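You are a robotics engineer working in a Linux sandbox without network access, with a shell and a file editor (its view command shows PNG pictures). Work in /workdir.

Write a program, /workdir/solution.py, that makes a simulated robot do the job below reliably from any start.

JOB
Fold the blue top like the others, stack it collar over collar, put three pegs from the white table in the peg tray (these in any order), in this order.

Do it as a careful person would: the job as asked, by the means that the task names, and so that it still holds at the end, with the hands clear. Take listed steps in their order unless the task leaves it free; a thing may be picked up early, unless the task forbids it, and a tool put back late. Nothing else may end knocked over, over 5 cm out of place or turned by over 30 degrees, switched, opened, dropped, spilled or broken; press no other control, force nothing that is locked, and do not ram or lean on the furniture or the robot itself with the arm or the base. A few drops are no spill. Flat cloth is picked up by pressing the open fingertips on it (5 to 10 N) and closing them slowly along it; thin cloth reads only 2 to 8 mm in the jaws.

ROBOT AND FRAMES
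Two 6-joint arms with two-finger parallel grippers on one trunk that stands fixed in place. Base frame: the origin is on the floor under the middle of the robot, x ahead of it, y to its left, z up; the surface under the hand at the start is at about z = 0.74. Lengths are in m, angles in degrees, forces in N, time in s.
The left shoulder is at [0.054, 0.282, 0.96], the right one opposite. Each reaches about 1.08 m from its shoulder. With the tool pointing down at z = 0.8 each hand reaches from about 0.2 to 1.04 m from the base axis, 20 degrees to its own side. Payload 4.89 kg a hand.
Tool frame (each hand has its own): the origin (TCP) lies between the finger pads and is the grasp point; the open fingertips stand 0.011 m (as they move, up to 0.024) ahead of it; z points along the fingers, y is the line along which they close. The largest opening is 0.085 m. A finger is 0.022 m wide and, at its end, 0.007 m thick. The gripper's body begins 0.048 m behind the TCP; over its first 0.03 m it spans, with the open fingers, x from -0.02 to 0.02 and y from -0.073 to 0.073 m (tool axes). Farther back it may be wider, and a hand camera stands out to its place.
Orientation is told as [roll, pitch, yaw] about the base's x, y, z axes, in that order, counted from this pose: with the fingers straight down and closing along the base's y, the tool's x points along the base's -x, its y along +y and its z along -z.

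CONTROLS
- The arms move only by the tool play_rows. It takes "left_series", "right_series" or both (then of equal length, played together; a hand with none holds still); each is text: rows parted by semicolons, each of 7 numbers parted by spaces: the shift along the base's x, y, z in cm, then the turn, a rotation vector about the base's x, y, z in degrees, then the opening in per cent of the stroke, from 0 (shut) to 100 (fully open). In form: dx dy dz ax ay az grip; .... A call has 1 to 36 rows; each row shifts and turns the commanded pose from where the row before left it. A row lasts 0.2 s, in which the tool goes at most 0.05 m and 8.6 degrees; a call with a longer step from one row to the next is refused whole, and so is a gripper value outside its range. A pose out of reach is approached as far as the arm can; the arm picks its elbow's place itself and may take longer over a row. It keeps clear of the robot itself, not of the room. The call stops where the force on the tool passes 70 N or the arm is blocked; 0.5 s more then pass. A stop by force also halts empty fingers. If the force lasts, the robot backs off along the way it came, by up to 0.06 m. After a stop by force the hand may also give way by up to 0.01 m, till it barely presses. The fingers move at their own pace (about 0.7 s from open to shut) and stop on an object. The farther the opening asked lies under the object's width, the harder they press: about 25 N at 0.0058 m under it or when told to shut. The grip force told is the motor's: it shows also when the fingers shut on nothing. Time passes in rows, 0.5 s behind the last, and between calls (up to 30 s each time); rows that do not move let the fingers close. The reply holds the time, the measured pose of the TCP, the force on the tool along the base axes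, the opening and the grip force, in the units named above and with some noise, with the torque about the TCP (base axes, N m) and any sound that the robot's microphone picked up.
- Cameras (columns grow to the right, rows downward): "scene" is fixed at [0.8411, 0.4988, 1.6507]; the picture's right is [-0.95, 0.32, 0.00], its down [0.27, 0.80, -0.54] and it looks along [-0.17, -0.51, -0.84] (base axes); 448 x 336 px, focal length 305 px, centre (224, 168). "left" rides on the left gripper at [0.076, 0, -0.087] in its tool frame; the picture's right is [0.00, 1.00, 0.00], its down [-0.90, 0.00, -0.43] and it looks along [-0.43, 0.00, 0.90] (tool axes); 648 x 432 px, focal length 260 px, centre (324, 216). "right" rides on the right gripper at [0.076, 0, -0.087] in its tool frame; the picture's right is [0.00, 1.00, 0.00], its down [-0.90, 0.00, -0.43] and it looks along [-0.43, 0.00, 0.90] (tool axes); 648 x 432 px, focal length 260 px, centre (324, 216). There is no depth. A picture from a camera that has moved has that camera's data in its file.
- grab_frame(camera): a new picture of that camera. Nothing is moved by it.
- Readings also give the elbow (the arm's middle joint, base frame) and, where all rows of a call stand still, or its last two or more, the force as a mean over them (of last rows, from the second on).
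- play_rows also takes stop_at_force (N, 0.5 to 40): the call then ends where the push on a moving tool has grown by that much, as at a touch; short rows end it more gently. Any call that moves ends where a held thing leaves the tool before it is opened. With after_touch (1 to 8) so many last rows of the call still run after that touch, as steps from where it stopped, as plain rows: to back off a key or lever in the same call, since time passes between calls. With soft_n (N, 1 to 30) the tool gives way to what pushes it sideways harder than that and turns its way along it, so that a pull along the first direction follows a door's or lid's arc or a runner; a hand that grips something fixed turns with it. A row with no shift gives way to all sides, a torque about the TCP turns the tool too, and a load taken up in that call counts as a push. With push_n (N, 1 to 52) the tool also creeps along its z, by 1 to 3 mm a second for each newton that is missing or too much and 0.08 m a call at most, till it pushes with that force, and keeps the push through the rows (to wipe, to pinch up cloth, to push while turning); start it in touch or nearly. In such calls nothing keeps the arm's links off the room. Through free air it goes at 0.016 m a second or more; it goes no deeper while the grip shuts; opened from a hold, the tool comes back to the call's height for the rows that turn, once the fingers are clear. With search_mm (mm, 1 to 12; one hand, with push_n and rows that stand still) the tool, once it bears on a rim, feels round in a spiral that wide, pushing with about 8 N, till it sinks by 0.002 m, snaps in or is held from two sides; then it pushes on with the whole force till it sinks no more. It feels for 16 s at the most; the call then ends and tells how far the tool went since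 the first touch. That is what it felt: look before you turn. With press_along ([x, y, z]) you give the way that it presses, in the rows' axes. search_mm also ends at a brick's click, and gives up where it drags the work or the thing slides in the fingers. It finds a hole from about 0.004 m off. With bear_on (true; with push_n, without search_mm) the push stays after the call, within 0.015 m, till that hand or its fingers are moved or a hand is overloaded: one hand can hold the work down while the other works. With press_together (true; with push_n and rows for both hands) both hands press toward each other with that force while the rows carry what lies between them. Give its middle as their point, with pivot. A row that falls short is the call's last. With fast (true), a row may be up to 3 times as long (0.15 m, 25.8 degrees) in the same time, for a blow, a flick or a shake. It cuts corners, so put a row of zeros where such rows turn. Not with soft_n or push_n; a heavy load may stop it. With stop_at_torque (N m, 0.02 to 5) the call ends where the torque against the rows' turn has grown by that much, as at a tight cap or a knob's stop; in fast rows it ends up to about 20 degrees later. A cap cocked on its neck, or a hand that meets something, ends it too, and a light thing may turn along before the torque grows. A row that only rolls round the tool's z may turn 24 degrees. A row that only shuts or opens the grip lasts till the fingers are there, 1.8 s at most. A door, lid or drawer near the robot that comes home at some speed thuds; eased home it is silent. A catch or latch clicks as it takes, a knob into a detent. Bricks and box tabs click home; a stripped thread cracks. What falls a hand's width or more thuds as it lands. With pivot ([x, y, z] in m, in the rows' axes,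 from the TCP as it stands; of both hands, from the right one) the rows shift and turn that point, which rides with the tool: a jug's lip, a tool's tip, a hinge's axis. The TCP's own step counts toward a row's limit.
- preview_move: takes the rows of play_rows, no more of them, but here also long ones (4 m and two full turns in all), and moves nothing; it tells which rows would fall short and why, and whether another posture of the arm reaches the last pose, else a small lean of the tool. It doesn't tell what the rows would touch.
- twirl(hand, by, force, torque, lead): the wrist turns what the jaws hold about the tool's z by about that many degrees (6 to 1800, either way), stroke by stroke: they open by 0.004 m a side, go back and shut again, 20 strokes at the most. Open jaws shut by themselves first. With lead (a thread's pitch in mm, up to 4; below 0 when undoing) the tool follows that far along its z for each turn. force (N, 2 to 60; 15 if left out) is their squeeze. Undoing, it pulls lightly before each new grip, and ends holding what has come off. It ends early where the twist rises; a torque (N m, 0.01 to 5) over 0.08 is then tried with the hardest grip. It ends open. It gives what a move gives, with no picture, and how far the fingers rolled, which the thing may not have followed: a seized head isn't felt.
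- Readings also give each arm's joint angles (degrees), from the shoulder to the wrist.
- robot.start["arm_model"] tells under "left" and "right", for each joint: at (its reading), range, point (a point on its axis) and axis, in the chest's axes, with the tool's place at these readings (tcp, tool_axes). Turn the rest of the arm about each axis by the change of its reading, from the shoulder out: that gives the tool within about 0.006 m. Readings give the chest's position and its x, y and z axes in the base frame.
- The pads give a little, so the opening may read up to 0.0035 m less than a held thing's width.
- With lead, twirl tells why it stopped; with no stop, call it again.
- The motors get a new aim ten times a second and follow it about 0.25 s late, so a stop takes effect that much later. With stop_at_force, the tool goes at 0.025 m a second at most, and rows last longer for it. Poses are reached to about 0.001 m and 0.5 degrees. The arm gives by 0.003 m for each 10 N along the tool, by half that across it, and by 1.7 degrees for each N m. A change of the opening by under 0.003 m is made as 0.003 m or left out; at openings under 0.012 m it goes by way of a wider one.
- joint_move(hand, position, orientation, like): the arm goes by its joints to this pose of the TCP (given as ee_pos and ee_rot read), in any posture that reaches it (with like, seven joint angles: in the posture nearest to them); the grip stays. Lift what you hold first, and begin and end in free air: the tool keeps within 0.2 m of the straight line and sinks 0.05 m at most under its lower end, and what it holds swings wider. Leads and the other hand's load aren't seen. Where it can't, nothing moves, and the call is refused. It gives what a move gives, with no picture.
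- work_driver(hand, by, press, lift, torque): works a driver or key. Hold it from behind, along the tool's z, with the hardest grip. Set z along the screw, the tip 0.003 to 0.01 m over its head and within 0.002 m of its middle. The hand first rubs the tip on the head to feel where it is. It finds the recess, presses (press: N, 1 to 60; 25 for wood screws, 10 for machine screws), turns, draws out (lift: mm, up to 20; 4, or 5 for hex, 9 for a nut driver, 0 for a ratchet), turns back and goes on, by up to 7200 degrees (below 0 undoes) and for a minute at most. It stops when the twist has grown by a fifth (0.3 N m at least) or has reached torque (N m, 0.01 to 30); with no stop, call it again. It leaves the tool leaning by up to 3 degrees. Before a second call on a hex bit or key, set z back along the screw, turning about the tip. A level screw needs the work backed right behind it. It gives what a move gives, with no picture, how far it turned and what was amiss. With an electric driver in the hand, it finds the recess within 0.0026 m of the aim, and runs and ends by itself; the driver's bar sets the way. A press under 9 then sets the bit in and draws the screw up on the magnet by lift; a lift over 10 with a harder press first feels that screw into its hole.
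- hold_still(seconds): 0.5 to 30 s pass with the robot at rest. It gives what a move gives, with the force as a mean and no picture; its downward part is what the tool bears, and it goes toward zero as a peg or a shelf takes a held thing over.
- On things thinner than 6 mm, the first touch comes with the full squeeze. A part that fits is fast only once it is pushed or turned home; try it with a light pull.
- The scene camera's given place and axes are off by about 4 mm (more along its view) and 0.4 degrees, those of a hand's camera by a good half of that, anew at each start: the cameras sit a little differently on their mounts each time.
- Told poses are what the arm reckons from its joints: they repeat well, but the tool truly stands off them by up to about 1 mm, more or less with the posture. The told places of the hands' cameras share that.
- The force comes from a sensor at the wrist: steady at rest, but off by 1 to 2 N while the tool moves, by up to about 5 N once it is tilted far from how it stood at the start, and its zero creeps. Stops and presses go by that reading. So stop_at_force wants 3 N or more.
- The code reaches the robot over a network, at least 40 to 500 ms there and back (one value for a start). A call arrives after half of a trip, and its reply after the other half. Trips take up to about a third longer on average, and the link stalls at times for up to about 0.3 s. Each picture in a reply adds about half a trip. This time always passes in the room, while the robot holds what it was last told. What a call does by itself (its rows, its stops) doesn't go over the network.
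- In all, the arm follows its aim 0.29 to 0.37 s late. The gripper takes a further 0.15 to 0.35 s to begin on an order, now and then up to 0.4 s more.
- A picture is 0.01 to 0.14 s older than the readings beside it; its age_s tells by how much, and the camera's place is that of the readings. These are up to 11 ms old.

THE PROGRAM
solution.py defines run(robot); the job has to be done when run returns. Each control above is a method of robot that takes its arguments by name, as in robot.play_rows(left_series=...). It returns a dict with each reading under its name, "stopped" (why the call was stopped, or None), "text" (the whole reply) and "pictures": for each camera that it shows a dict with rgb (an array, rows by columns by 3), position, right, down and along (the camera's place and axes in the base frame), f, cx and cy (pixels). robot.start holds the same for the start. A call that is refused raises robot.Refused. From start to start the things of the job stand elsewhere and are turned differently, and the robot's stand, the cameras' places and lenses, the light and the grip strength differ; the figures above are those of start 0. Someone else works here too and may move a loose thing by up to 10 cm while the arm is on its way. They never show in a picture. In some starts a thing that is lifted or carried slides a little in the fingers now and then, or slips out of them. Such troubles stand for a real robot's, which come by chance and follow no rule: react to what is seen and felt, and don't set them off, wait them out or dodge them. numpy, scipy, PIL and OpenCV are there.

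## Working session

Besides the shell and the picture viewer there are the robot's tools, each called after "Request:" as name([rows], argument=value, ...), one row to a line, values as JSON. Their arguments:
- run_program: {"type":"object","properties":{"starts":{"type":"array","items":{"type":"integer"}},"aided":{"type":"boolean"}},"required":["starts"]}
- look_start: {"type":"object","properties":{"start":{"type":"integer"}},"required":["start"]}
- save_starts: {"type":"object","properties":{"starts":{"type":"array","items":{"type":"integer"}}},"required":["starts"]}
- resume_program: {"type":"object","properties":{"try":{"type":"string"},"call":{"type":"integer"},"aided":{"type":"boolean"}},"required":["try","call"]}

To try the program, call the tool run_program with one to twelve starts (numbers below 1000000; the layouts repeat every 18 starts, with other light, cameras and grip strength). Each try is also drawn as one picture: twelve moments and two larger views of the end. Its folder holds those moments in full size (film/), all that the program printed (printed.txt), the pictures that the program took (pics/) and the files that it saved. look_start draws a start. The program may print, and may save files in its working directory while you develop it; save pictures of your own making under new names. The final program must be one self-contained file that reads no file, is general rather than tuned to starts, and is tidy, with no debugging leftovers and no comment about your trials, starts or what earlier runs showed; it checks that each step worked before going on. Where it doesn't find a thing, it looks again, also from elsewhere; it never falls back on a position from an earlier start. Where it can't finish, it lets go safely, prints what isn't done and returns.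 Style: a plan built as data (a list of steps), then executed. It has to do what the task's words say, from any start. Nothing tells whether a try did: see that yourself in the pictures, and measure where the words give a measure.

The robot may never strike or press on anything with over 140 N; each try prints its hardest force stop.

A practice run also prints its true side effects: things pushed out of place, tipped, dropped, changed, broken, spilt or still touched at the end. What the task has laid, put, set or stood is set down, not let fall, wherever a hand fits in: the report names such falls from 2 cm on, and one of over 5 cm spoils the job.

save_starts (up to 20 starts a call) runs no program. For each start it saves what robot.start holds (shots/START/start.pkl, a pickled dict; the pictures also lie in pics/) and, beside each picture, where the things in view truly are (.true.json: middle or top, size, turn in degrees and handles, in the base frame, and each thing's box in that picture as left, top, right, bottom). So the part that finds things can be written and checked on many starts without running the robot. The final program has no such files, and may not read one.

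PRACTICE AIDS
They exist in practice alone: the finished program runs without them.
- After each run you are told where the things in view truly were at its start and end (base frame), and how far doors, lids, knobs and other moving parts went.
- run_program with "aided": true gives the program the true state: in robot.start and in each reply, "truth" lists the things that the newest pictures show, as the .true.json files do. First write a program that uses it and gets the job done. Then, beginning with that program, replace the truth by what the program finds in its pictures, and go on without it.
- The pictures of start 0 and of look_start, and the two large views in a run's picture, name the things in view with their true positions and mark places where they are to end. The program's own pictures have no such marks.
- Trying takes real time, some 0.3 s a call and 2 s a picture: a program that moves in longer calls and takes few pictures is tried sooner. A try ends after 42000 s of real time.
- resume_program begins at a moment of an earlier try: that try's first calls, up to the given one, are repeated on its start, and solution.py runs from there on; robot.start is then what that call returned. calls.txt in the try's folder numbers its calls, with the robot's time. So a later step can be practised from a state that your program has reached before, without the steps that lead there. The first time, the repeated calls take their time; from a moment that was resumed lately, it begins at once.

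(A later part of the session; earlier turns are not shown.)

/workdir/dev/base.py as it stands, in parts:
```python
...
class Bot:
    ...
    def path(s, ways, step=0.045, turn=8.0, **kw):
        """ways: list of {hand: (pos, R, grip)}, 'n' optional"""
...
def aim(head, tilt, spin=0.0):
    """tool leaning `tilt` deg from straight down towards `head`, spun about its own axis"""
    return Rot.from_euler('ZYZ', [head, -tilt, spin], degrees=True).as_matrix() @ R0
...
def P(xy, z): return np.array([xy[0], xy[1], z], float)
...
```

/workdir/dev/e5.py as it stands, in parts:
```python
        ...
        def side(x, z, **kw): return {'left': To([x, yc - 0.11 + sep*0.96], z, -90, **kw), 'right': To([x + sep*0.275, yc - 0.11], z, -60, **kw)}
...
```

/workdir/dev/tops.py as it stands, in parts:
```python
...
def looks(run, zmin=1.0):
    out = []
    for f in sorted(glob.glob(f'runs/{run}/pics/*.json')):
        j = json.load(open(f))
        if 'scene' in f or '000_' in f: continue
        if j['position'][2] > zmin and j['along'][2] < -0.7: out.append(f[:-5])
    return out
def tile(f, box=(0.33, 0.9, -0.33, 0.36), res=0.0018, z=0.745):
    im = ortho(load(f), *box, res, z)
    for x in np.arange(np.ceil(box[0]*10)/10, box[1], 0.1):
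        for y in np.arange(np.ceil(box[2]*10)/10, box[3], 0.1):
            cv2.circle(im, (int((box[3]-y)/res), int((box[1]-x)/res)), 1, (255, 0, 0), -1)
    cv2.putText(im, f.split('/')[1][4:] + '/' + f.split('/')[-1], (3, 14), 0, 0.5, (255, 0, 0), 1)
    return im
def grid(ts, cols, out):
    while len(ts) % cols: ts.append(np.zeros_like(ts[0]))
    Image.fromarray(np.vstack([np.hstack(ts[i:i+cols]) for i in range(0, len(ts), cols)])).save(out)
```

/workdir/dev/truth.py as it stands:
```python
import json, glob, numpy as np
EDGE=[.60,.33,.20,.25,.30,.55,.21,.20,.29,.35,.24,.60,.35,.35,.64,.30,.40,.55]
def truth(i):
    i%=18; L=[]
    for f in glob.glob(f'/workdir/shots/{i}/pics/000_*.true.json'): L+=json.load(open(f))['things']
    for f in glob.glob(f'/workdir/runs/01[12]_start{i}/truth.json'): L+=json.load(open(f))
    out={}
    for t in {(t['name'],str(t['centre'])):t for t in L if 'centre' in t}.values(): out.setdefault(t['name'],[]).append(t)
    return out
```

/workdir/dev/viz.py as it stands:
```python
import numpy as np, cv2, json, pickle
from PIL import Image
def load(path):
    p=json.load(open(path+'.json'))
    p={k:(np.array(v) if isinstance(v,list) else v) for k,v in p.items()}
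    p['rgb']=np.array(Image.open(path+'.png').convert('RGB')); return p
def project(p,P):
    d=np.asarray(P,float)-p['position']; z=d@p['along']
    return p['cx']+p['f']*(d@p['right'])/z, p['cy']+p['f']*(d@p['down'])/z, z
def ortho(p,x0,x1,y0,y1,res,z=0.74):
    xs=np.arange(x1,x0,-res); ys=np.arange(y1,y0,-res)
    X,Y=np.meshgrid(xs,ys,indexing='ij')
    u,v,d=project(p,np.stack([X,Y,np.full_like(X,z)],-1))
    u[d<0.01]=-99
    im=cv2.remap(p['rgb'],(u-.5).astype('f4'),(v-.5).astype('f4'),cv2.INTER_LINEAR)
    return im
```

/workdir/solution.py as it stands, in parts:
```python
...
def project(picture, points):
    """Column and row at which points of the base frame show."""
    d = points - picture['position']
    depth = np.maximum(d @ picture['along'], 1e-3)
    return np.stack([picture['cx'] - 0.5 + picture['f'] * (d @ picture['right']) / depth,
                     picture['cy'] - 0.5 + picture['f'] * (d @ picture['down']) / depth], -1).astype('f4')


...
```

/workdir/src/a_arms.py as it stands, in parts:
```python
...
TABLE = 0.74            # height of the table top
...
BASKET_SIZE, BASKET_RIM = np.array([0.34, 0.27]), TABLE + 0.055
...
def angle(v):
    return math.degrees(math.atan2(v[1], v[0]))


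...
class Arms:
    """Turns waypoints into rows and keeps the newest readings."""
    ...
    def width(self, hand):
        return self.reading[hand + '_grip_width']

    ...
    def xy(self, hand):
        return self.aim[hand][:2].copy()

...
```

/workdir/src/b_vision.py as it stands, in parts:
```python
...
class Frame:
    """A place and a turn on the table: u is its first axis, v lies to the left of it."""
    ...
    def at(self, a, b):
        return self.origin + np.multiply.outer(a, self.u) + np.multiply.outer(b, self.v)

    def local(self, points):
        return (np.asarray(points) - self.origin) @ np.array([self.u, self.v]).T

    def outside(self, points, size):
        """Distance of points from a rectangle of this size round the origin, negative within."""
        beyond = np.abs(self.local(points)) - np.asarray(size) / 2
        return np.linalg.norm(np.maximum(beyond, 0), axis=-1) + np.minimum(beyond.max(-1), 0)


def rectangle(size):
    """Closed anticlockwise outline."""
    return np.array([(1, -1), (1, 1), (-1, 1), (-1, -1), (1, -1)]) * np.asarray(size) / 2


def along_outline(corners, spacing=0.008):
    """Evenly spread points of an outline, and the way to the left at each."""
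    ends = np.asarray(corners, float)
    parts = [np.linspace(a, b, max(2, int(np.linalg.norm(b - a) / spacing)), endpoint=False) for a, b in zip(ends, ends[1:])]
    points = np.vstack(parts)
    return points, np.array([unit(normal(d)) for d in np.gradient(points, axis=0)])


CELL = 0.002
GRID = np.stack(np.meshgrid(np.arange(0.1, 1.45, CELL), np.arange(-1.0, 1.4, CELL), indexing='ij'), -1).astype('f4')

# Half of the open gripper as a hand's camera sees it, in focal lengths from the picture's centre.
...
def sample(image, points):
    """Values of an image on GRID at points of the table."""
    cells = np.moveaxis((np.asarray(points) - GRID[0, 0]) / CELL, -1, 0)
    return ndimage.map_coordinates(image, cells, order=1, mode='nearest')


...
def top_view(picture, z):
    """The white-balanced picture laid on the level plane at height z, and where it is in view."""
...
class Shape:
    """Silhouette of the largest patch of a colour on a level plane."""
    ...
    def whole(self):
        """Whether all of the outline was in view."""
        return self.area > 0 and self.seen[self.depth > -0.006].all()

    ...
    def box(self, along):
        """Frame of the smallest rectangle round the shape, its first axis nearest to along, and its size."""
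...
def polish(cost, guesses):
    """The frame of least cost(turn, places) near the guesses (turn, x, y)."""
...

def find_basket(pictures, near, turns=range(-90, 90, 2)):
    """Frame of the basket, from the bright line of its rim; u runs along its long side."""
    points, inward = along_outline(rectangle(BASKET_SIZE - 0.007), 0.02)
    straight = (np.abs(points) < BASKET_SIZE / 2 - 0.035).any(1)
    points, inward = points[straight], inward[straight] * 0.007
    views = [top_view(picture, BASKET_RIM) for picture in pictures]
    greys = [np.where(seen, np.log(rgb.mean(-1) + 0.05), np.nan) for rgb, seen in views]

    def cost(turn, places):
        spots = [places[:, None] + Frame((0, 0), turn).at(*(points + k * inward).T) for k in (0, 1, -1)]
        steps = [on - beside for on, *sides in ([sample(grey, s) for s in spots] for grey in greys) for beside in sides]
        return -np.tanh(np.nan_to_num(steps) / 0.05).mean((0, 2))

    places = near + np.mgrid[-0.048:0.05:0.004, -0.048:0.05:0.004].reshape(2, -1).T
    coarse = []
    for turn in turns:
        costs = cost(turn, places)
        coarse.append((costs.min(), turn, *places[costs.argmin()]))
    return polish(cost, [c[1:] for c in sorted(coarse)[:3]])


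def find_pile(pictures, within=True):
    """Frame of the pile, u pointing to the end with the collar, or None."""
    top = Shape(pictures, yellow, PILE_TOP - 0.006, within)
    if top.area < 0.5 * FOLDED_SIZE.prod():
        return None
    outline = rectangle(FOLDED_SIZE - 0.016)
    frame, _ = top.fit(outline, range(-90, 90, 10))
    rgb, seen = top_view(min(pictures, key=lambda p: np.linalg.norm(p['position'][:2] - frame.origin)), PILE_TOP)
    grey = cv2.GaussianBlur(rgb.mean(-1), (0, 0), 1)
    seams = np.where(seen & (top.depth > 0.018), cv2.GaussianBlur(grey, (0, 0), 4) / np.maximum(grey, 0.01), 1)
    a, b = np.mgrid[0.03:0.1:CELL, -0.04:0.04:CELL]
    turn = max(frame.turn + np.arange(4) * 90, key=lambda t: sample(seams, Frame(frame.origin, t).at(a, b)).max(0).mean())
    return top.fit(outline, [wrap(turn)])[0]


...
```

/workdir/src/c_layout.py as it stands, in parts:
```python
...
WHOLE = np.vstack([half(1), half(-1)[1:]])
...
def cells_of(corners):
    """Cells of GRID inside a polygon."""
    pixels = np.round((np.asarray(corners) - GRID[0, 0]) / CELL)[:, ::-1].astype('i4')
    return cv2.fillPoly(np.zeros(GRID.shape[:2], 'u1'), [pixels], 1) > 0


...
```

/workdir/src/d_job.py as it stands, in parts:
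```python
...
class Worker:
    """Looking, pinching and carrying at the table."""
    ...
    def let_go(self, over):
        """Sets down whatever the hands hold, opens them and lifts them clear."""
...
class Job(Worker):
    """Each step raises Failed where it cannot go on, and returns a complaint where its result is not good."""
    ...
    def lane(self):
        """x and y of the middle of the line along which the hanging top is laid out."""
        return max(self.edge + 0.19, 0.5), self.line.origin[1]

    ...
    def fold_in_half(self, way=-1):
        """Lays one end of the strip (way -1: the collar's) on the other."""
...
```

```bash
cd /workdir; cat dev/tops.py; python3 -c "
import sys; sys.path.insert(0,'dev')
from truth import *
for i in (0,5):
    for k,v in truth(i).items():
        for t in v: print(i,k,{a:b for a,b in t.items() if a not in('name','box')})
"
```

```text
import sys, glob
sys.path.insert(0, 'dev')
from viz import *
def looks(run, zmin=1.0):
    out = []
    for f in sorted(glob.glob(f'runs/{run}/pics/*.json')):
        j = json.load(open(f))
        if 'scene' in f or '000_' in f: continue
        if j['position'][2] > zmin and j['along'][2] < -0.7: out.append(f[:-5])
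    return out
def tile(f, box=(0.33, 0.9, -0.33, 0.36), res=0.0018, z=0.745):
    im = ortho(load(f), *box, res, z)
    for x in np.arange(np.ceil(box[0]*10)/10, box[1], 0.1):
        for y in np.arange(np.ceil(box[2]*10)/10, box[3], 0.1):
            cv2.circle(im, (int((box[3]-y)/res), int((box[1]-x)/res)), 1, (255, 0, 0), -1)
    cv2.putText(im, f.split('/')[1][4:] + '/' + f.split('/')[-1], (3, 14), 0, 0.5, (255, 0, 0), 1)
    return im
def grid(ts, cols, out):
    while len(ts) % cols: ts.append(np.zeros_like(ts[0]))
    Image.fromarray(np.vstack([np.hstack(ts[i:i+cols]) for i in range(0, len(ts), cols)])).save(out)
0 blue pyjama top {'centre': [0.898, 0.334, 0.771], 'corners': [[1.004, 0.419, 0.774], [0.875, 0.442, 0.755], [0.784, 0.253, 0.749], [0.926, 0.238, 0.755]], 'top_z': 0.826, 'own_corners': [[0.822, 0.246, 0.746], [0.936, 0.314, 0.746], [0.906, 0.325, 0.75], [0.801, 0.316, 0.745]], 'lies_open': 0.22, 'neck': [0.928, 0.396, 0.748]}
0 peg {'centre': [0.658, -0.399, 0.748], 'size': [0.022, 0.076, 0.016], 'yaw': -128.0, 'tilt': 0, 'foot_top_z': [0.74, 0.756]}
0 peg {'centre': [0.926, -0.133, 0.748], 'size': [0.022, 0.076, 0.016], 'yaw': -178.0, 'tilt': 0, 'foot_top_z': [0.74, 0.756]}
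0 peg {'centre': [0.768, -0.041, 0.748], 'size': [0.022, 0.076, 0.016], 'yaw': -19.0, 'tilt': 0, 'foot_top_z': [0.74, 0.756]}
0 peg tray {'centre': [0.789, -0.216, 0.76], 'size': [0.12, 0.1, 0.04], 'yaw': 38.0, 'tilt': 0, 'foot_top_z': [0.74, 0.78]}
0 wash basket {'centre': [0.898, 0.334, 0.767], 'size': [0.34, 0.27, 0.055], 'yaw': -14.0, 'tilt': 0, 'foot_top_z': [0.74, 0.795]}
5 blue pyjama top {'centre': [0.743, 0.411, 0.771], 'corners': [[0.831, 0.514, 0.774], [0.7, 0.512, 0.755], [0.648, 0.309, 0.749], [0.789, 0.321, 0.755]], 'top_z': 0.826, 'own_corners': [[0.686, 0.309, 0.746], [0.785, 0.398, 0.746], [0.753, 0.403, 0.75], [0.652, 0.373, 0.745]], 'lies_open': 0.22, 'neck': [0.761, 0.477, 0.748]}
5 peg {'centre': [0.617, -0.015, 0.748], 'size': [0.022, 0.076, 0.016], 'yaw': -107.0, 'tilt': 0, 'foot_top_z': [0.74, 0.756]}
5 peg {'centre': [0.607, -0.279, 0.748], 'size': [0.022, 0.076, 0.016], 'yaw': -89.0, 'tilt': 0, 'foot_top_z': [0.74, 0.756]}
5 peg {'centre': [0.721, -0.06, 0.748], 'size': [0.022, 0.076, 0.016], 'yaw': -121.0, 'tilt': 0, 'foot_top_z': [0.74, 0.756]}
5 wash basket {'centre': [0.743, 0.41, 0.767], 'size': [0.34, 0.27, 0.055], 'yaw': -3.0, 'tilt': 0, 'foot_top_z': [0.74, 0.795]}
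5 peg tray {'centre': [0.752, -0.551, 0.76], 'size': [0.12, 0.1, 0.04], 'yaw': -118.0, 'tilt': 0, 'foot_top_z': [0.74, 0.78]}
5 folded pyjama top {'centre': [0.948, -0.205, 0.771], 'size': [0.215, 0.244, 0.021], 'yaw': -88.0, 'tilt': 0, 'foot_top_z': [0.761, 0.781]}
```

```bash
cd /workdir; cat dev/stages.py; python3 - <<'E'
import sys; sys.path.insert(0,'dev')
from tops import *
ts=[]
for r in ('010_start199','010_start1'):
    L=looks(r)
    print(L)
    L=[f for f in L if int(f.split('/')[-1][:3])>30 and 'left' in f or '035' in f][:8]
    ts+= [tile(f,res=0.0026) for f in L]+[np.zeros_like(tile(L[0],res=0.0026))]*(8-len(L))
grid(ts,4,'/tmp/a.png')
E
```

```text
import sys, re; sys.path.insert(0,'/workdir/dev')
from tops import *
def stages(run):
    """[(tag, [picture paths])] from the log and the pictures"""
    tags=[l.split()[0] for l in open(f'runs/{run}/log.txt') if ' area ' in l and ' moon ' in l]
    fs=sorted(f[:-5] for f in glob.glob(f'runs/{run}/pics/*.json') if 'scene' not in f and '/000_' not in f)
    need=sum(1 if t in('lay1','lay2','diag','end') else 2 for t in tags); fs=fs[len(fs)-need:]; out=[]
    for t in tags:
        n=1 if t in('lay1','lay2','diag','end') else 2
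        out.append((t,fs[:n])); fs=fs[n:]
    return out
def pair(fs,box,res,z=0.745,tag=''):
    T=[tile(f,box,res,z) for f in fs]
    if len(T)==1: im=T[0]
    else:
        w=T[0].shape[1]//2; im=np.hstack([T[0][:,:w],T[1][:,w:]])
    im=np.ascontiguousarray(im); cv2.putText(im,tag,(3,30),0,0.5,(255,0,0),1); return im
['runs/010_start199/pics/005_right', 'runs/010_start199/pics/014_right', 'runs/010_start199/pics/022_right', 'runs/010_start199/pics/030_right', 'runs/010_start199/pics/036_right', 'runs/010_start199/pics/043_left', 'runs/010_start199/pics/051_left', 'runs/010_start199/pics/060_left', 'runs/010_start199/pics/061_right', 'runs/010_start199/pics/067_left', 'runs/010_start199/pics/068_right', 'runs/010_start199/pics/076_left', 'runs/010_start199/pics/077_right', 'runs/010_start199/pics/083_left', 'runs/010_start199/pics/084_right', 'runs/010_start199/pics/089_left', 'runs/010_start199/pics/090_right', 'runs/010_start199/pics/096_left', 'runs/010_start199/pics/097_right', 'runs/010_start199/pics/104_left', 'runs/010_start199/pics/105_right', 'runs/010_start199/pics/112_right']
['runs/010_start1/pics/005_right', 'runs/010_start1/pics/013_right', 'runs/010_start1/pics/021_right', 'runs/010_start1/pics/030_right', 'runs/010_start1/pics/035_right', 'runs/010_start1/pics/041_left', 'runs/010_start1/pics/049_left', 'runs/010_start1/pics/058_left', 'runs/010_start1/pics/059_right', 'runs/010_start1/pics/066_left', 'runs/010_start1/pics/067_right', 'runs/010_start1/pics/077_left', 'runs/010_start1/pics/078_right', 'runs/010_start1/pics/083_left', 'runs/010_start1/pics/084_right', 'runs/010_start1/pics/090_left', 'runs/010_start1/pics/091_right', 'runs/010_start1/pics/096_left', 'runs/010_start1/pics/097_right', 'runs/010_start1/pics/107_right']
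```

View /tmp/a.png

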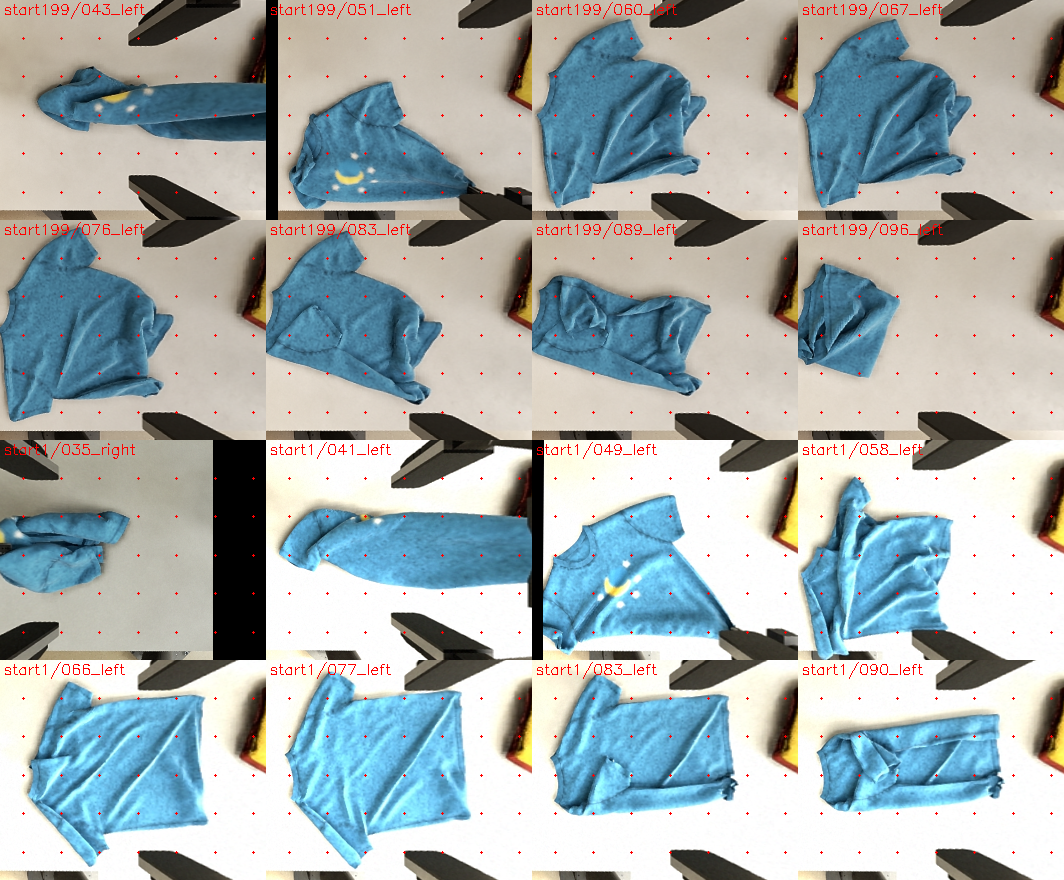

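```bash
cd /workdir; cat > dev/harness.py <<'E'


# ================================================================ development harness
import time, traceback
PILES = [(.88,-.52),(.72,-.38),(.55,.03),(.57,-.22),(.65,.03),(.95,-.20),(.49,.03),(.52,-.09),(.62,-.14),(.57,-.10),(.59,.05),(.89,-.30),(.72,-.06),(.69,.01),(.97,-.25),(.63,.03),(.74,-.25),(.95,-.20)]
BASKETS = [(.90,.33),(.55,.42),(.52,.72),(.48,.48),(.59,.79),(.74,.41),(.55,.64),(.50,.69),(.56,.58),(.71,.57),(.55,.68),(.81,.39),(.62,.74),(.67,.69),(.98,.38),(.52,.88),(.61,.43),(.83,.54)]
DEV = {'log': None, 'step': '', 't0': 0, 'n': 0, 'calls': 0}
def say(*a): print(*a, file=DEV['log'], flush=True)
def r3(v): return np.round(np.asarray(v, float), 3).tolist()
def fr(f): return None if f is None else (r3(f.origin), round(float(f.turn), 1))
_move, _picture, _cloth = Arms.move, Arms.picture, Worker.cloth
def move(self, ways, **kw):
    st = _move(self, ways, **kw); r = self.reading
    say('   mv t=%.1f wall=%.0f' % (r['t'], time.time() - DEV['t0']), *['| %s %s F%s w%.4f' % (h[0], r3(self.aim[h][:3]) + np.round(self.aim[h][3:6]).tolist(), r[h+'_force'], self.width(h)) for h in ways], ('STOP ' + st[:260]) if st else '')
    return st
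def picture(self, camera):
    p = _picture(self, camera); DEV['n'] += 1
    say('   pic', DEV['n'], camera, DEV['step']); return p
def cloth(self, pictures, z=TABLE + 0.005):
    top = _cloth(self, pictures, z)
    t = [t for t in self.arms.reading.get('truth') or [] if t['name'] == 'blue pyjama top']
    say('   see', DEV['step'], 'n', len(pictures), 'z %.3f area %.3f marks %d whole %s' % (z, top.area, len(top.marks), top.whole()), t and {k: t[0].get(k) for k in ('own_corners', 'neck', 'lies_open', 'top_z')})
    return top
Arms.move, Arms.picture, Worker.cloth = move, picture, cloth
def layout_of(job):
    return int(np.argmin([np.linalg.norm(job.pile.origin - p) + 0.3 * np.linalg.norm(job.basket.origin - b) for p, b in zip(PILES, BASKETS)]))
def begin(robot):
    DEV.update(log=open('log.txt', 'w'), t0=time.time(), n=0)
    return Job(robot)
def attempt(job, name, action, tries=1):
    """Returns False if it failed for good."""
    for i in range(tries):
        DEV['step'] = name; say('STEP', name)
        try:
            c = action(job)
            say('DONE', name, c or '', fr(job.frame), None if job.size is None else r3(job.size)); return True
        except Failed as f:
            say('FAILED', name, f)
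            job.let_go(job.line.at(0.2, 0) if job.line else np.array([0.6, 0.0]))
        except Exception:
            say('Trace', traceback.format_exc()); return False
    return False
E
cat > dev/fake.py <<'E'

# ---- dry run: the cloth stays in the basket, its pictures are made up
def fake_shape(poly):
    global colour_map
    keep = colour_map
    colour_map = lambda *a: (cells_of(poly).astype(float), np.ones(GRID.shape[:2], bool))
    try: return Shape([], blue, TABLE)
    finally: colour_map = keep
def fake_cloth(self, pictures, z=TABLE + 0.005):
    s, (x, y), A = DEV['step'], self.lane(), self.arms; W = WHOLE.copy()
    if s == 'take_corner' and z > TABLE + 0.03: return _cloth(self, pictures, z)
    if s == 'take_corner': P = np.array([[0, -0.06], [0.07, 0.05], [0.06, 0.2], [-0.1, 0.2], [-0.06, 0.03]]) + [x, y]
    elif s == 'take_opposite_corner':
        h = A.xy('right'); P = np.array([[0.01, 0.38], [0.08, 0.3], [0.08, 0.03], [-0.02, 0.03], [-0.02, 0.23], [-0.08, 0.31]]) + h
    elif s == 'take_sleeves': P = Frame(A.xy('left') + [0.27, -0.088], 219).at(*W[W[:, 1] > -0.1].T)
    elif s == 'lay_by_sleeves': P = Frame(self.line.at(-0.05, 0), 0).at(*(W * [0.85, 0.92]).T)
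    elif s == 'lay_by_hem': P = self.place.at(*W.T)
    elif s == 'fold_sleeves':
        W[:, 1] = np.clip(W[:, 1], -np.interp(W[:, 0], [0.1, 0.48], [0.103, 0.17]), np.interp(W[:, 0], [0.1, 0.48], [0.103, 0.17])); P = self.frame.at(*W.T)
    elif s == 'fold_hems': W[:, 1] = np.clip(W[:, 1], -0.105, 0.105); P = self.frame.at(*W.T)
    elif s == 'half_C': P = self.frame.at(*(rectangle((0.237, 0.21)) + [0.36 - DEV.get('back', 0), 0]).T)
    elif s == 'half_H': P = self.frame.at(*(rectangle((0.237, 0.21)) + [0.12, 0]).T)
    elif s == 'turn_over' and not self.stacked: P = Frame((A.xy('right')[0], A.xy('right')[1]), 0).at(*rectangle((0.237, 0.21)).T)
    else: P = self.pile.at(*rectangle((0.237, 0.21)).T)
    return fake_shape(P)
_holds = Worker.holds
def fake_holds(self, hand):
    return self.arms.aim[hand][6] < 0.012 if DEV['step'] in CLOTH_STEPS else _holds(self, hand)
def fake_move(self, ways, **kw):
    if DEV['step'] == 'take_corner' and 'left' in ways:
        for to in ways['left']:
            if to.z is not None and TABLE + 0.02 < to.z < TABLE + 0.032: to.z += 0.1
    return move(self, ways, **kw)
Worker.cloth, Worker.holds, Arms.move = fake_cloth, fake_holds, fake_move
CLOTH_STEPS = 'take_corner take_opposite_corner take_sleeves lay_by_sleeves lay_by_hem fold_sleeves fold_hems half_C half_H turn_over pull_onto_pile'.split()
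def run(robot):
    job = begin(robot)
    if not attempt(job, 'survey', Job.survey, 2): return
    say('LAYOUT', layout_of(job), 'edge', r3([job.edge, job.end]), 'pile', fr(job.pile), 'tray', fr(job.tray), 'place', fr(job.place), 'line', fr(job.line), 'spot', job.tray_spot)
    attempt(job, 'park_pegs', Job.park_pegs, 4); attempt(job, 'make_room', Job.make_room, 2)
    for name in CLOTH_STEPS[:7]: attempt(job, name, getattr(Job, name))
    top, frame = job.top, job.frame
    attempt(job, 'half_C', lambda j: j.fold_in_half(-1)); attempt(job, 'pull_onto_pile', Job.pull_onto_pile)
    job.top, job.frame, job.stacked = top, frame, False
    attempt(job, 'half_H', lambda j: j.fold_in_half(1)); attempt(job, 'turn_over', Job.turn_over)
    job.stacked = False
    for name in ('put_back', 'fill_tray', 'withdraw'): attempt(job, name, getattr(Job, name), 3)
E
cat > dev/m2.py <<'E'
"""Offline driver: table things drawn from the truth, pegs and boxes follow the hands."""
import sys, os, importlib; sys.path.insert(0,'/workdir/dev'); sys.path.insert(0,'/workdir')
from mock import *; from truth import truth; import solution as S
TAB=[(.60,.69),(.35,.74),(.2,1.09),(.25,.94),(.3,1.14),(.55,.84),(.2,1.09),(.2,1.09),(.3,.99),(.35,1.04),(.25,1.09),(.6,.79),(.35,1.04),(.35,1.14),(.65,.84),(.3,1.19),(.4,.9),(.55,.84)]
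class M2(Mock):
    def __init__(s,i):
        super().__init__(i,None); T=truth(i); F=lambda t,d=0:S.Frame(t['centre'][:2],t['yaw']+d)
        s.e,s.end=TAB[i]; s.pegs=[F(t,90) for t in T['peg']]; s.pegs=[p for k,p in enumerate(s.pegs) if all(np.linalg.norm(p.origin-q.origin)>0.01 for q in s.pegs[:k])]
        s.tray=F(T['peg tray'][0]); s.basket=F(T['wash basket'][0]); s.pile=F(T['folded pyjama top'][0],90) if 'folded pyjama top' in T else S.Frame(S.PILES[i],0); s.held={}; s.start.pop('truth'); s.s.pop('truth',None)
    def play_rows(s,**kw):
        hs=[h for h in base.SIDE if h+'_series' in kw]; P={h:s.P[h] for h in hs}
        for h in hs:
            p,R=P[h]
            for r in np.array([[float(x) for x in r.split()] for r in kw[h+'_series'].split(';')]):
                q=p+r[:3]/100; R=Rot.from_rotvec(r[3:6],degrees=True).as_matrix()@R; tip=q+0.024*R[:,2]; w=r[6]*0.00085; yaw=S.angle(R[:,1]); p=q
                if h in s.held:
                    f,loc,d,ww=s.held[h]; f.__init__(S.Frame(tip[:2],yaw).at(*loc),yaw+d)
                    if w>ww: del s.held[h]
                elif w<0.012 and tip[2]<0.79:
                    for f,size,ww in [(g,(0,0),0.019) for g in s.pegs]+[(s.tray,S.TRAY_SIZE,0.004),(s.basket,S.BASKET_SIZE,0.005)]:
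                        if w<ww and abs(f.outside(tip[:2],size))<0.015 and (ww>0.01 or tip[2]>0.755): s.held[h]=(f,S.Frame(tip[:2],yaw).local(f.origin),f.turn-yaw,ww); break
                if h=='left' and (tip[1]>s.end+0.11-0.07): print('   WALL',tip.round(3))
        r=super().play_rows(**kw)
        for h in hs:
            if h in s.held: s.s[h+'_grip_width']=s.held[h][3]
            elif s.s[h+'_grip_width']<=0.003 and 'fake_shape' in dir(S): s.s[h+'_grip_width']=0.0
        return dict(s.s)
    def grab_frame(s,camera):
        pic=dict(s.start['pictures'][camera]); p,R=s.P[camera]; pic.update(position=p+R@[0.076,0,-0.087],right=R[:,1],down=R@[-0.903,0,-0.43],along=R@[-0.43,0,0.903])
        im=np.full((432,648,3),120,'u1'); box=lambda f,size:f.at(*S.rectangle(size).T)
        L=[(box(S.Frame([s.e+.36,s.end-.75],0),S.TABLE_SIZE),.74,(200,200,200)),(box(s.basket,S.BASKET_SIZE),.795,(235,235,235)),(box(s.basket,S.BASKET_SIZE-.014),.795,(180,180,180)),(box(s.basket,(.2,.16)),.78,(70,140,200)),
           (box(s.pile,S.FOLDED_SIZE-.016),.775,(200,180,50)),(box(S.Frame(s.pile.at(.07,0),s.pile.turn),(.004,.08)),.781,(150,130,40)),(box(s.tray,S.TRAY_SIZE),.778,(50,130,65))]+[(box(g,(.076,.02)),.751,(210,120,50)) for g in s.pegs]
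        for poly,z,col in L:
            u,v,d=base.project(pic,np.c_[poly,np.full(len(poly),z)])
            if d.min()>0.02: cv2.fillPoly(im,[np.int32(np.c_[u,v]*8-4)],col,cv2.LINE_AA,3)
            elif z==.74:
                X=S.GRID[::3,::3][S.cells_of(poly)[::3,::3]]; u,v,d=base.project(pic,np.c_[X,np.full(len(X),z)]); k=(d>0.05)&(abs(u)<3000)&(abs(v)<3000); cv2.fillPoly(im,[cv2.convexHull(np.int32(np.c_[u,v][k]*8-4))],col,cv2.LINE_AA,3)
        pic['rgb']=im; return dict(s.s,pictures={camera:pic})
os.makedirs('/tmp/mk',exist_ok=True)
for i in map(int,sys.argv[1:]):
    os.makedirs(f'/tmp/mk/{i}',exist_ok=True); os.chdir(f'/tmp/mk/{i}')
    m=M2(i); import builtins; keep=builtins.print
    import mock; mock.print=lambda *a: keep('   ',S.DEV['step'],*a); print=mock.print
    S.run(m); txt=open('log.txt').read().splitlines(); keep(i,'t',round(m.s['t']),'pics',S.DEV['n'])
    for l in txt:
        if l.startswith(('FAILED','LAYOUT')) or (l.startswith('DONE') and not l.split(None,2)[2].startswith(('None','(['))): keep('  ',l)
    if 'Trace' in '\n'.join(txt): t='\n'.join(txt); keep(t[t.index('Trace'):][:1500])
E
cat > build.sh <<'E'
cd /workdir; cat src/a_arms.py src/b_vision.py src/c_layout.py src/d_job.py "$@" > solution.py
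E
sh build.sh dev/harness.py dev/fake.py; time python3 dev/m2.py 1 2 2>&1 | cut -c1-330
```

```text
    fold_sleeves    BAD call 40 {'ikleft': (24, array([0.521, 0.221, 0.778]), array([   7.9,   23.7,  123.4,  147.1,   90. , -170.2]), 0.389), 'ikright': (24, array([ 0.521, -0.261,  0.778]), array([   3.1,   22.4,  125.7,  148.1,   90. , -174.8]), 0.374)}
    fold_sleeves    BAD call 41 {'ikleft': (1, array([0.525, 0.219, 0.799]), array([   8. ,   21.3,  122.1,  143.4,   90. , -172. ]), 0.397), 'ikright': (1, array([ 0.525, -0.259,  0.799]), array([   3.3,   20. ,  124.4,  144.3,   90. , -176.7]), 0.382)}
    fold_sleeves    BAD call 42 {'ikleft': (9, array([0.525, 0.219, 0.799]), array([   8. ,   21.3,  122.1,  143.4,   90. , -172. ]), 0.397), 'ikright': (0, array([ 0.525, -0.238,  0.818]), array([   7.1,   18.6,  121.9,  140.1,   92.5, -173. ]), 0.398), 'near': (np.float64(-0.001), 'w2', 'hand', 9, array([0.52, 0.22, 0.8 ]), ar
    fold_sleeves    BAD call 43 {'ikleft': (17, array([0.525, 0.219, 0.799]), array([   8. ,   21.3,  122.1,  143.4,   90. , -172. ]), 0.397), 'near': (np.float64(-0.041), 'hand', 'hand', 7, array([0.52, 0.22, 0.8 ]), array([0.52, 0.06, 0.82])), 'ikright': (17, array([ 0.525, -0.32 ,  0.974]), array([ -4.2,   0.4, 115.2, 115.5, 
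    fold_sleeves    BAD call 44 {'ikright': (9, array([ 0.525, -0.32 ,  0.974]), array([ -4.2,   0.4, 115.2, 115.5,  90. , 175.8]), 0.439)}
    fold_sleeves    BAD call 45 {'ikright': (9, array([ 0.534, -0.311,  0.989]), array([  -3. ,    0.9,  112.2,  113.1,   90. , -175.5]), 0.457), 'near': (np.float64(0.001), 'hand', 'knuckle', 6, array([ 0.52, -0.09,  0.79]), array([ 0.52, -0.32,  0.97]))}
    fold_hems    BAD call 47 {'near': (np.float64(-0.002), 'hand', 'hand', 4, array([0.85, 0.12, 0.78]), array([ 0.85, -0.09,  0.78]))}
    fold_hems    BAD call 48 {'near': (np.float64(-0.034), 'hand', 'hand', 6, array([0.85, 0.12, 0.78]), array([ 0.84, -0.05,  0.79]))}
1 t 280 pics 43
   LAYOUT 1 edge [0.35, 0.74] pile ([0.72, -0.379], -20.8) tray ([0.45, -0.461], 56.5) place ([0.39, -0.019], 0.0) line ([0.38, 0.0], 0.0) spot None
    fold_sleeves    BAD call 32 {'ikleft': (4, array([0.56 , 0.628, 1.008]), array([-36.9,   7.5, 102.2, 109.6,  90. , 178.8]), 0.514)}
    fold_sleeves    BAD call 37 {'near': (np.float64(0.001), 'hand', 'knuckle', 6, array([0.44, 0.35, 0.79]), array([0.38, 0.14, 0.97])), 'ikleft': (13, array([0.512, 0.448, 0.982]), array([ -13.8,   -4.2,  121.6,  124.5,  102.8, -171.9]), 0.4)}
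    pull_onto_pile    BAD call 48 {'ikright': (17, array([0.665, 0.305, 0.78 ]), None, 0.819)}
    half_H    BAD call 54 {'near': (np.float64(0.014), 'upper', 'w2', 6, array([0.35, 0.54, 0.81]), array([0.31, 0.38, 0.81]))}
2 t 371 pics 53
   LAYOUT 2 edge [0.2, 1.09] pile ([0.553, 0.031], 5.0) tray ([0.54, -0.271], 23.4) place ([0.33, 0.461], -15.0) line ([0.35, 0.418], 0.0) spot None
   FAILED put_back the thing does not slide to its place
   FAILED put_back the thing does not slide to its place
   FAILED put_back the thing does not slide to its place
real	0m39.451s
user	0m40.454s
sys	0m1.429s
```

```bash
cd /workdir; awk '/STEP make_room/,/DONE make_room/' /tmp/mk/2/log.txt | cut -c1-200;  awk '/STEP put_back/,/FAILED put_back/' /tmp/mk/2/log.txt | head -20 | cut -c1-200; python3 -c "
import sys; sys.path.insert(0,'dev')
from truth import *
print([ (i,truth(i)['wash basket'][0]['yaw']) for i in range(18)])"
```

```text
STEP make_room
   mv t=26.8 wall=4 | l [0.522, 0.725, 1.146, 47.0, 0.0, 0.0] F[0.0, 0.0, 0.0] w0.0850 | r [0.48, -0.3, 1.08, 45.0, 0.0, 0.0] F[0.0, 0.0, 0.0] w0.0850 
   pic 10 left make_room
   mv t=30.0 wall=5 | l [0.552, 0.598, 0.775, 13.0, 0.0, 0.0] F[0.0, 0.0, 0.0] w0.0050 
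   mv t=32.2 wall=5 | l [0.523, 0.714, 0.776, 0.0, 0.0, 0.0] F[0.0, 0.0, 0.0] w0.0300 
   mv t=33.6 wall=5 | l [0.523, 0.714, 0.895, 0.0, 0.0, 0.0] F[0.0, 0.0, 0.0] w0.0300 
   mv t=35.8 wall=5 | l [0.523, 0.845, 1.146, 55.0, 0.0, 0.0] F[0.0, 0.0, 0.0] w0.0850 | r [0.48, -0.3, 1.08, 45.0, 0.0, 0.0] F[0.0, 0.0, 0.0] w0.0850 
   pic 11 left make_room
DONE make_room  None None
STEP put_back
   mv t=214.4 wall=11 | l [0.523, 0.845, 1.146, 55.0, 0.0, 0.0] F[0.0, 0.0, 0.0] w0.0850 | r [0.553, -0.3, 1.08, 45.0, 0.0, 0.0] F[0.0, 0.0, 0.0] w0.0850 
   pic 32 left put_back
   mv t=217.6 wall=12 | l [0.522, 0.714, 0.775, -0.0, 0.0, 0.0] F[0.0, 0.0, 0.0] w0.0050 
   mv t=219.8 wall=12 | l [0.552, 0.598, 0.776, 13.0, 0.0, 0.0] F[0.0, 0.0, 0.0] w0.0300 
   mv t=221.2 wall=12 | l [0.552, 0.598, 0.895, 13.0, 0.0, 0.0] F[0.0, 0.0, 0.0] w0.0300 
   mv t=223.2 wall=12 | l [0.523, 0.725, 1.146, 47.0, 0.0, 0.0] F[0.0, 0.0, 0.0] w0.0850 | r [0.553, -0.3, 1.08, 45.0, 0.0, 0.0] F[0.0, 0.0, 0.0] w0.0850 
   pic 33 left put_back
   mv t=226.4 wall=13 | l [0.539, 0.659, 0.775, 13.0, 0.0, 0.0] F[0.0, 0.0, 0.0] w0.0000 
   mv t=227.6 wall=13 | l [0.539, 0.659, 0.775, 13.0, 0.0, 0.0] F[0.0, 0.0, 0.0] w0.0300 
   mv t=229.0 wall=13 | l [0.539, 0.659, 0.895, 13.0, 0.0, 0.0] F[0.0, 0.0, 0.0] w0.0300 
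   mv t=231.0 wall=13 | l [0.509, 0.787, 1.146, 53.0, 0.0, 0.0] F[0.0, 0.0, 0.0] w0.0850 | r [0.553, -0.3, 1.08, 45.0, 0.0, 0.0] F[0.0, 0.0, 0.0] w0.0850 
   pic 34 left put_back
   mv t=234.2 wall=13 | l [0.538, 0.661, 0.775, 13.0, 0.0, 0.0] F[0.0, 0.0, 0.0] w0.0000 
   mv t=235.4 wall=13 | l [0.538, 0.661, 0.775, 13.0, 0.0, 0.0] F[0.0, 0.0, 0.0] w0.0300 
   mv t=236.8 wall=13 | l [0.538, 0.661, 0.895, 13.0, 0.0, 0.0] F[0.0, 0.0, 0.0] w0.0300 
   mv t=238.8 wall=13 | l [0.508, 0.788, 1.146, 53.0, 0.0, 0.0] F[0.0, 0.0, 0.0] w0.0850 | r [0.553, -0.3, 1.08, 45.0, 0.0, 0.0] F[0.0, 0.0, 0.0] w0.0850 
   pic 35 left put_back
   mv t=242.0 wall=14 | l [0.537, 0.669, 0.775, 13.0, 0.0, 0.0] F[0.0, 0.0, 0.0] w0.0000 
   mv t=243.2 wall=14 | l [0.537, 0.669, 0.775, 13.0, 0.0, 0.0] F[0.0, 0.0, 0.0] w0.0300 Traceback (most recent call last):
  File "<string>", line 4, in <module>
    print([ (i,truth(i)['wash basket'][0]['yaw']) for i in range(18)])
               ~~~~~~~~^^^^^^^^^^^^^^^
KeyError: 'wash basket'
```

```bash
cd /workdir; python3 - <<'E'
import re
p='src/b_vision.py'; s=open(p).read()
a=s.index('def find_basket'); b=s.index('def find_pile')
s=s[:a]+'''def find_basket(pictures, near):
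    """Frame of the basket, from the bright line of its rim, or None; u runs along its long side."""
    points, inward = along_outline(rectangle(BASKET_SIZE - 0.007), 0.02)
    straight = (np.abs(points) < BASKET_SIZE / 2 - 0.035).any(1)
    points, inward = points[straight], inward[straight] * 0.007
    views = [top_view(picture, BASKET_RIM) for picture in pictures]
    greys = [np.where(seen, np.log(rgb.mean(-1) + 0.05), np.nan) for rgb, seen in views]

    def cost(turn, places):
        spots = [places[:, None] + Frame((0, 0), turn).at(*(points + k * inward).T) for k in (0, 1, -1)]
        steps = [on - beside for on, *sides in ([sample(grey, s) for s in spots] for grey in greys) for beside in sides]
        return -np.tanh(np.nan_to_num(steps) / 0.05).mean((0, 2))

    for radius in (0.048, 0.13):
        places = near + np.mgrid[-radius:radius:0.004, -radius:radius:0.004].reshape(2, -1).T
        coarse = []
        for turn in range(-90, 90, 2):
            costs = cost(turn, places)
            coarse.append((costs.min(), turn, *places[costs.argmin()]))
        frame = polish(cost, [c[1:] for c in sorted(coarse)[:3]])
        DEV['score'] = -cost(frame.turn, frame.origin[None])[0]
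        if -cost(frame.turn, frame.origin[None])[0] > RIM_CONTRAST:
            return frame
    return None


'''+s[b:]
s=s.replace("CELL = 0.002\n","CELL = 0.002\nRIM_CONTRAST = 0.2\n")
open(p,'w').write(s)
E
sh build.sh dev/harness.py; python3 - <<'E'
import sys,time; sys.path.insert(0,'dev'); sys.path.insert(0,'.')
from tops import *; from truth import *; import solution as S
S.RIM_CONTRAST=-1
for i in range(18):
    d=glob.glob(f'runs/01[12]_start{i}')[0]; out=[]
    for f in sorted(glob.glob(d+'/pics/*left.json'))[1:]:
        p=load(f[:-5]); near=np.array(S.BASKETS[i])
        if np.linalg.norm(p['position'][:2]-near)>0.35: continue
        b=S.find_basket([p],near); s1=S.DEV['score']; b2=S.find_basket([p],near+[0.0,-0.12]); s2=S.DEV['score']
        out.append('%s d%.2f err%.3f %.2f/%.2f'%(f[-13:-10],np.linalg.norm(p['position'][:2]-near),np.linalg.norm(b.origin-near),s1,s2))
    print(i,out)
E
```

```text
0 []
1 ['002 d0.21 err0.006 0.41/0.21', '006 d0.15 err0.003 0.24/0.15', '010 d0.14 err0.004 0.50/0.28', '014 d0.11 err0.006 0.51/0.26']
2 ['002 d0.35 err0.004 0.59/0.28', '006 d0.24 err0.035 0.07/0.05', '014 d0.20 err0.003 0.35/0.14']
3 ['002 d0.15 err0.009 0.64/0.31', '006 d0.06 err0.009 0.38/0.25', '010 d0.22 err0.005 0.64/0.33', '014 d0.08 err0.006 0.74/0.37']
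4 ['006 d0.34 err0.053 0.02/0.02', '014 d0.27 err0.045 0.11/0.05']
5 ['006 d0.33 err0.005 0.58/0.29', '010 d0.23 err0.003 0.70/0.27', '014 d0.22 err0.001 0.54/0.30']
6 ['002 d0.30 err0.010 0.57/0.26', '006 d0.19 err0.008 0.26/0.14', '014 d0.11 err0.007 0.41/0.19']
7 ['002 d0.31 err0.003 0.75/0.27', '006 d0.21 err0.007 0.13/0.10', '014 d0.17 err0.002 0.40/0.17']
8 ['002 d0.27 err0.002 0.72/0.25', '006 d0.16 err0.007 0.34/0.21', '010 d0.31 err0.005 0.72/0.28', '014 d0.05 err0.002 0.54/0.30']
9 ['006 d0.30 err0.005 0.43/0.22', '010 d0.34 err0.012 0.53/0.22', '014 d0.17 err0.008 0.48/0.24']
10 ['002 d0.33 err0.007 0.56/0.31', '006 d0.22 err0.013 0.24/0.06', '014 d0.15 err0.011 0.43/0.20']
11 ['010 d0.28 err0.004 0.57/0.29', '014 d0.29 err0.004 0.74/0.38']
12 ['006 d0.31 err0.004 0.16/0.10', '014 d0.23 err0.003 0.29/0.13']
13 ['006 d0.31 err0.028 0.31/0.12', '014 d0.20 err0.011 0.41/0.19']
14 []
15 []
16 ['002 d0.27 err0.008 0.49/0.27', '006 d0.20 err0.010 0.45/0.22', '010 d0.17 err0.007 0.50/0.22', '014 d0.11 err0.004 0.48/0.22']
17 ['014 d0.28 err0.006 0.58/0.33']
```

```bash
cd /workdir; python3 - <<'E'
p='src/b_vision.py'; s=open(p).read()
a=s.index('    for radius in (0.048, 0.13):'); b=s.index('def find_pile')
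s=s[:a]+'''    places = near + np.mgrid[-0.12:0.121:0.005, -0.12:0.121:0.005].reshape(2, -1).T
    coarse = []
    for turn in range(-90, 90, 3):
        costs = cost(turn, places)
        coarse.append((costs.min(), turn, *places[costs.argmin()]))
    frame = polish(cost, [c[1:] for c in sorted(coarse)[:4]])
    return frame if cost(frame.turn, frame.origin[None])[0] < -0.12 else None


'''+s[b:]
s=s.replace("RIM_CONTRAST = 0.2\n","")
open(p,'w').write(s)
E
sh build.sh dev/harness.py; python3 - <<'E'
import sys,time; sys.path.insert(0,'dev'); sys.path.insert(0,'.')
from tops import *; from truth import *; import solution as S
for i in range(18):
    d=glob.glob(f'runs/01[12]_start{i}')[0]; out=[]
    for f in sorted(glob.glob(d+'/pics/*left.json'))[1:]:
        p=load(f[:-5]); near=np.array(S.BASKETS[i])
        if np.linalg.norm(p['position'][:2]-near)>0.3: continue
        t=time.time(); b=S.find_basket([p],near+[0.031,-0.072]); t=time.time()-t
        out.append('%s d%.2f err%.3f %.1fs'%(f[-13:-10],np.linalg.norm(p['position'][:2]-near),np.linalg.norm(b.origin-near) if b else -1,t))
    print(i,out)
E
```

```text
0 []
1 ['002 d0.21 err0.006 1.1s', '006 d0.15 err0.003 1.1s', '010 d0.14 err0.004 1.0s', '014 d0.11 err0.006 1.1s']
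2 ['006 d0.24 err-1.000 1.1s', '014 d0.20 err0.005 1.6s']
3 ['002 d0.15 err0.009 1.4s', '006 d0.06 err0.009 1.2s', '010 d0.22 err0.005 1.5s', '014 d0.08 err0.006 1.4s']
4 ['014 d0.27 err-1.000 1.4s']
5 ['010 d0.23 err0.003 1.1s', '014 d0.22 err0.001 1.7s']
6 ['006 d0.19 err0.009 1.6s', '014 d0.11 err0.008 1.0s']
7 ['006 d0.21 err0.008 1.4s', '014 d0.17 err0.002 1.0s']
8 ['002 d0.27 err0.002 1.2s', '006 d0.16 err0.055 1.2s', '014 d0.05 err0.002 1.6s']
9 ['006 d0.30 err0.005 1.0s', '014 d0.17 err0.008 0.9s']
10 ['006 d0.22 err0.057 1.0s', '014 d0.15 err0.011 1.0s']
11 ['010 d0.28 err0.004 1.2s', '014 d0.29 err0.004 1.6s']
12 ['014 d0.23 err0.003 1.7s']
13 ['014 d0.20 err0.011 1.7s']
14 []
15 []
16 ['002 d0.27 err0.008 1.3s', '006 d0.20 err0.010 1.5s', '010 d0.17 err0.007 1.1s', '014 d0.11 err0.006 1.0s']
17 ['014 d0.28 err0.006 1.1s']
```

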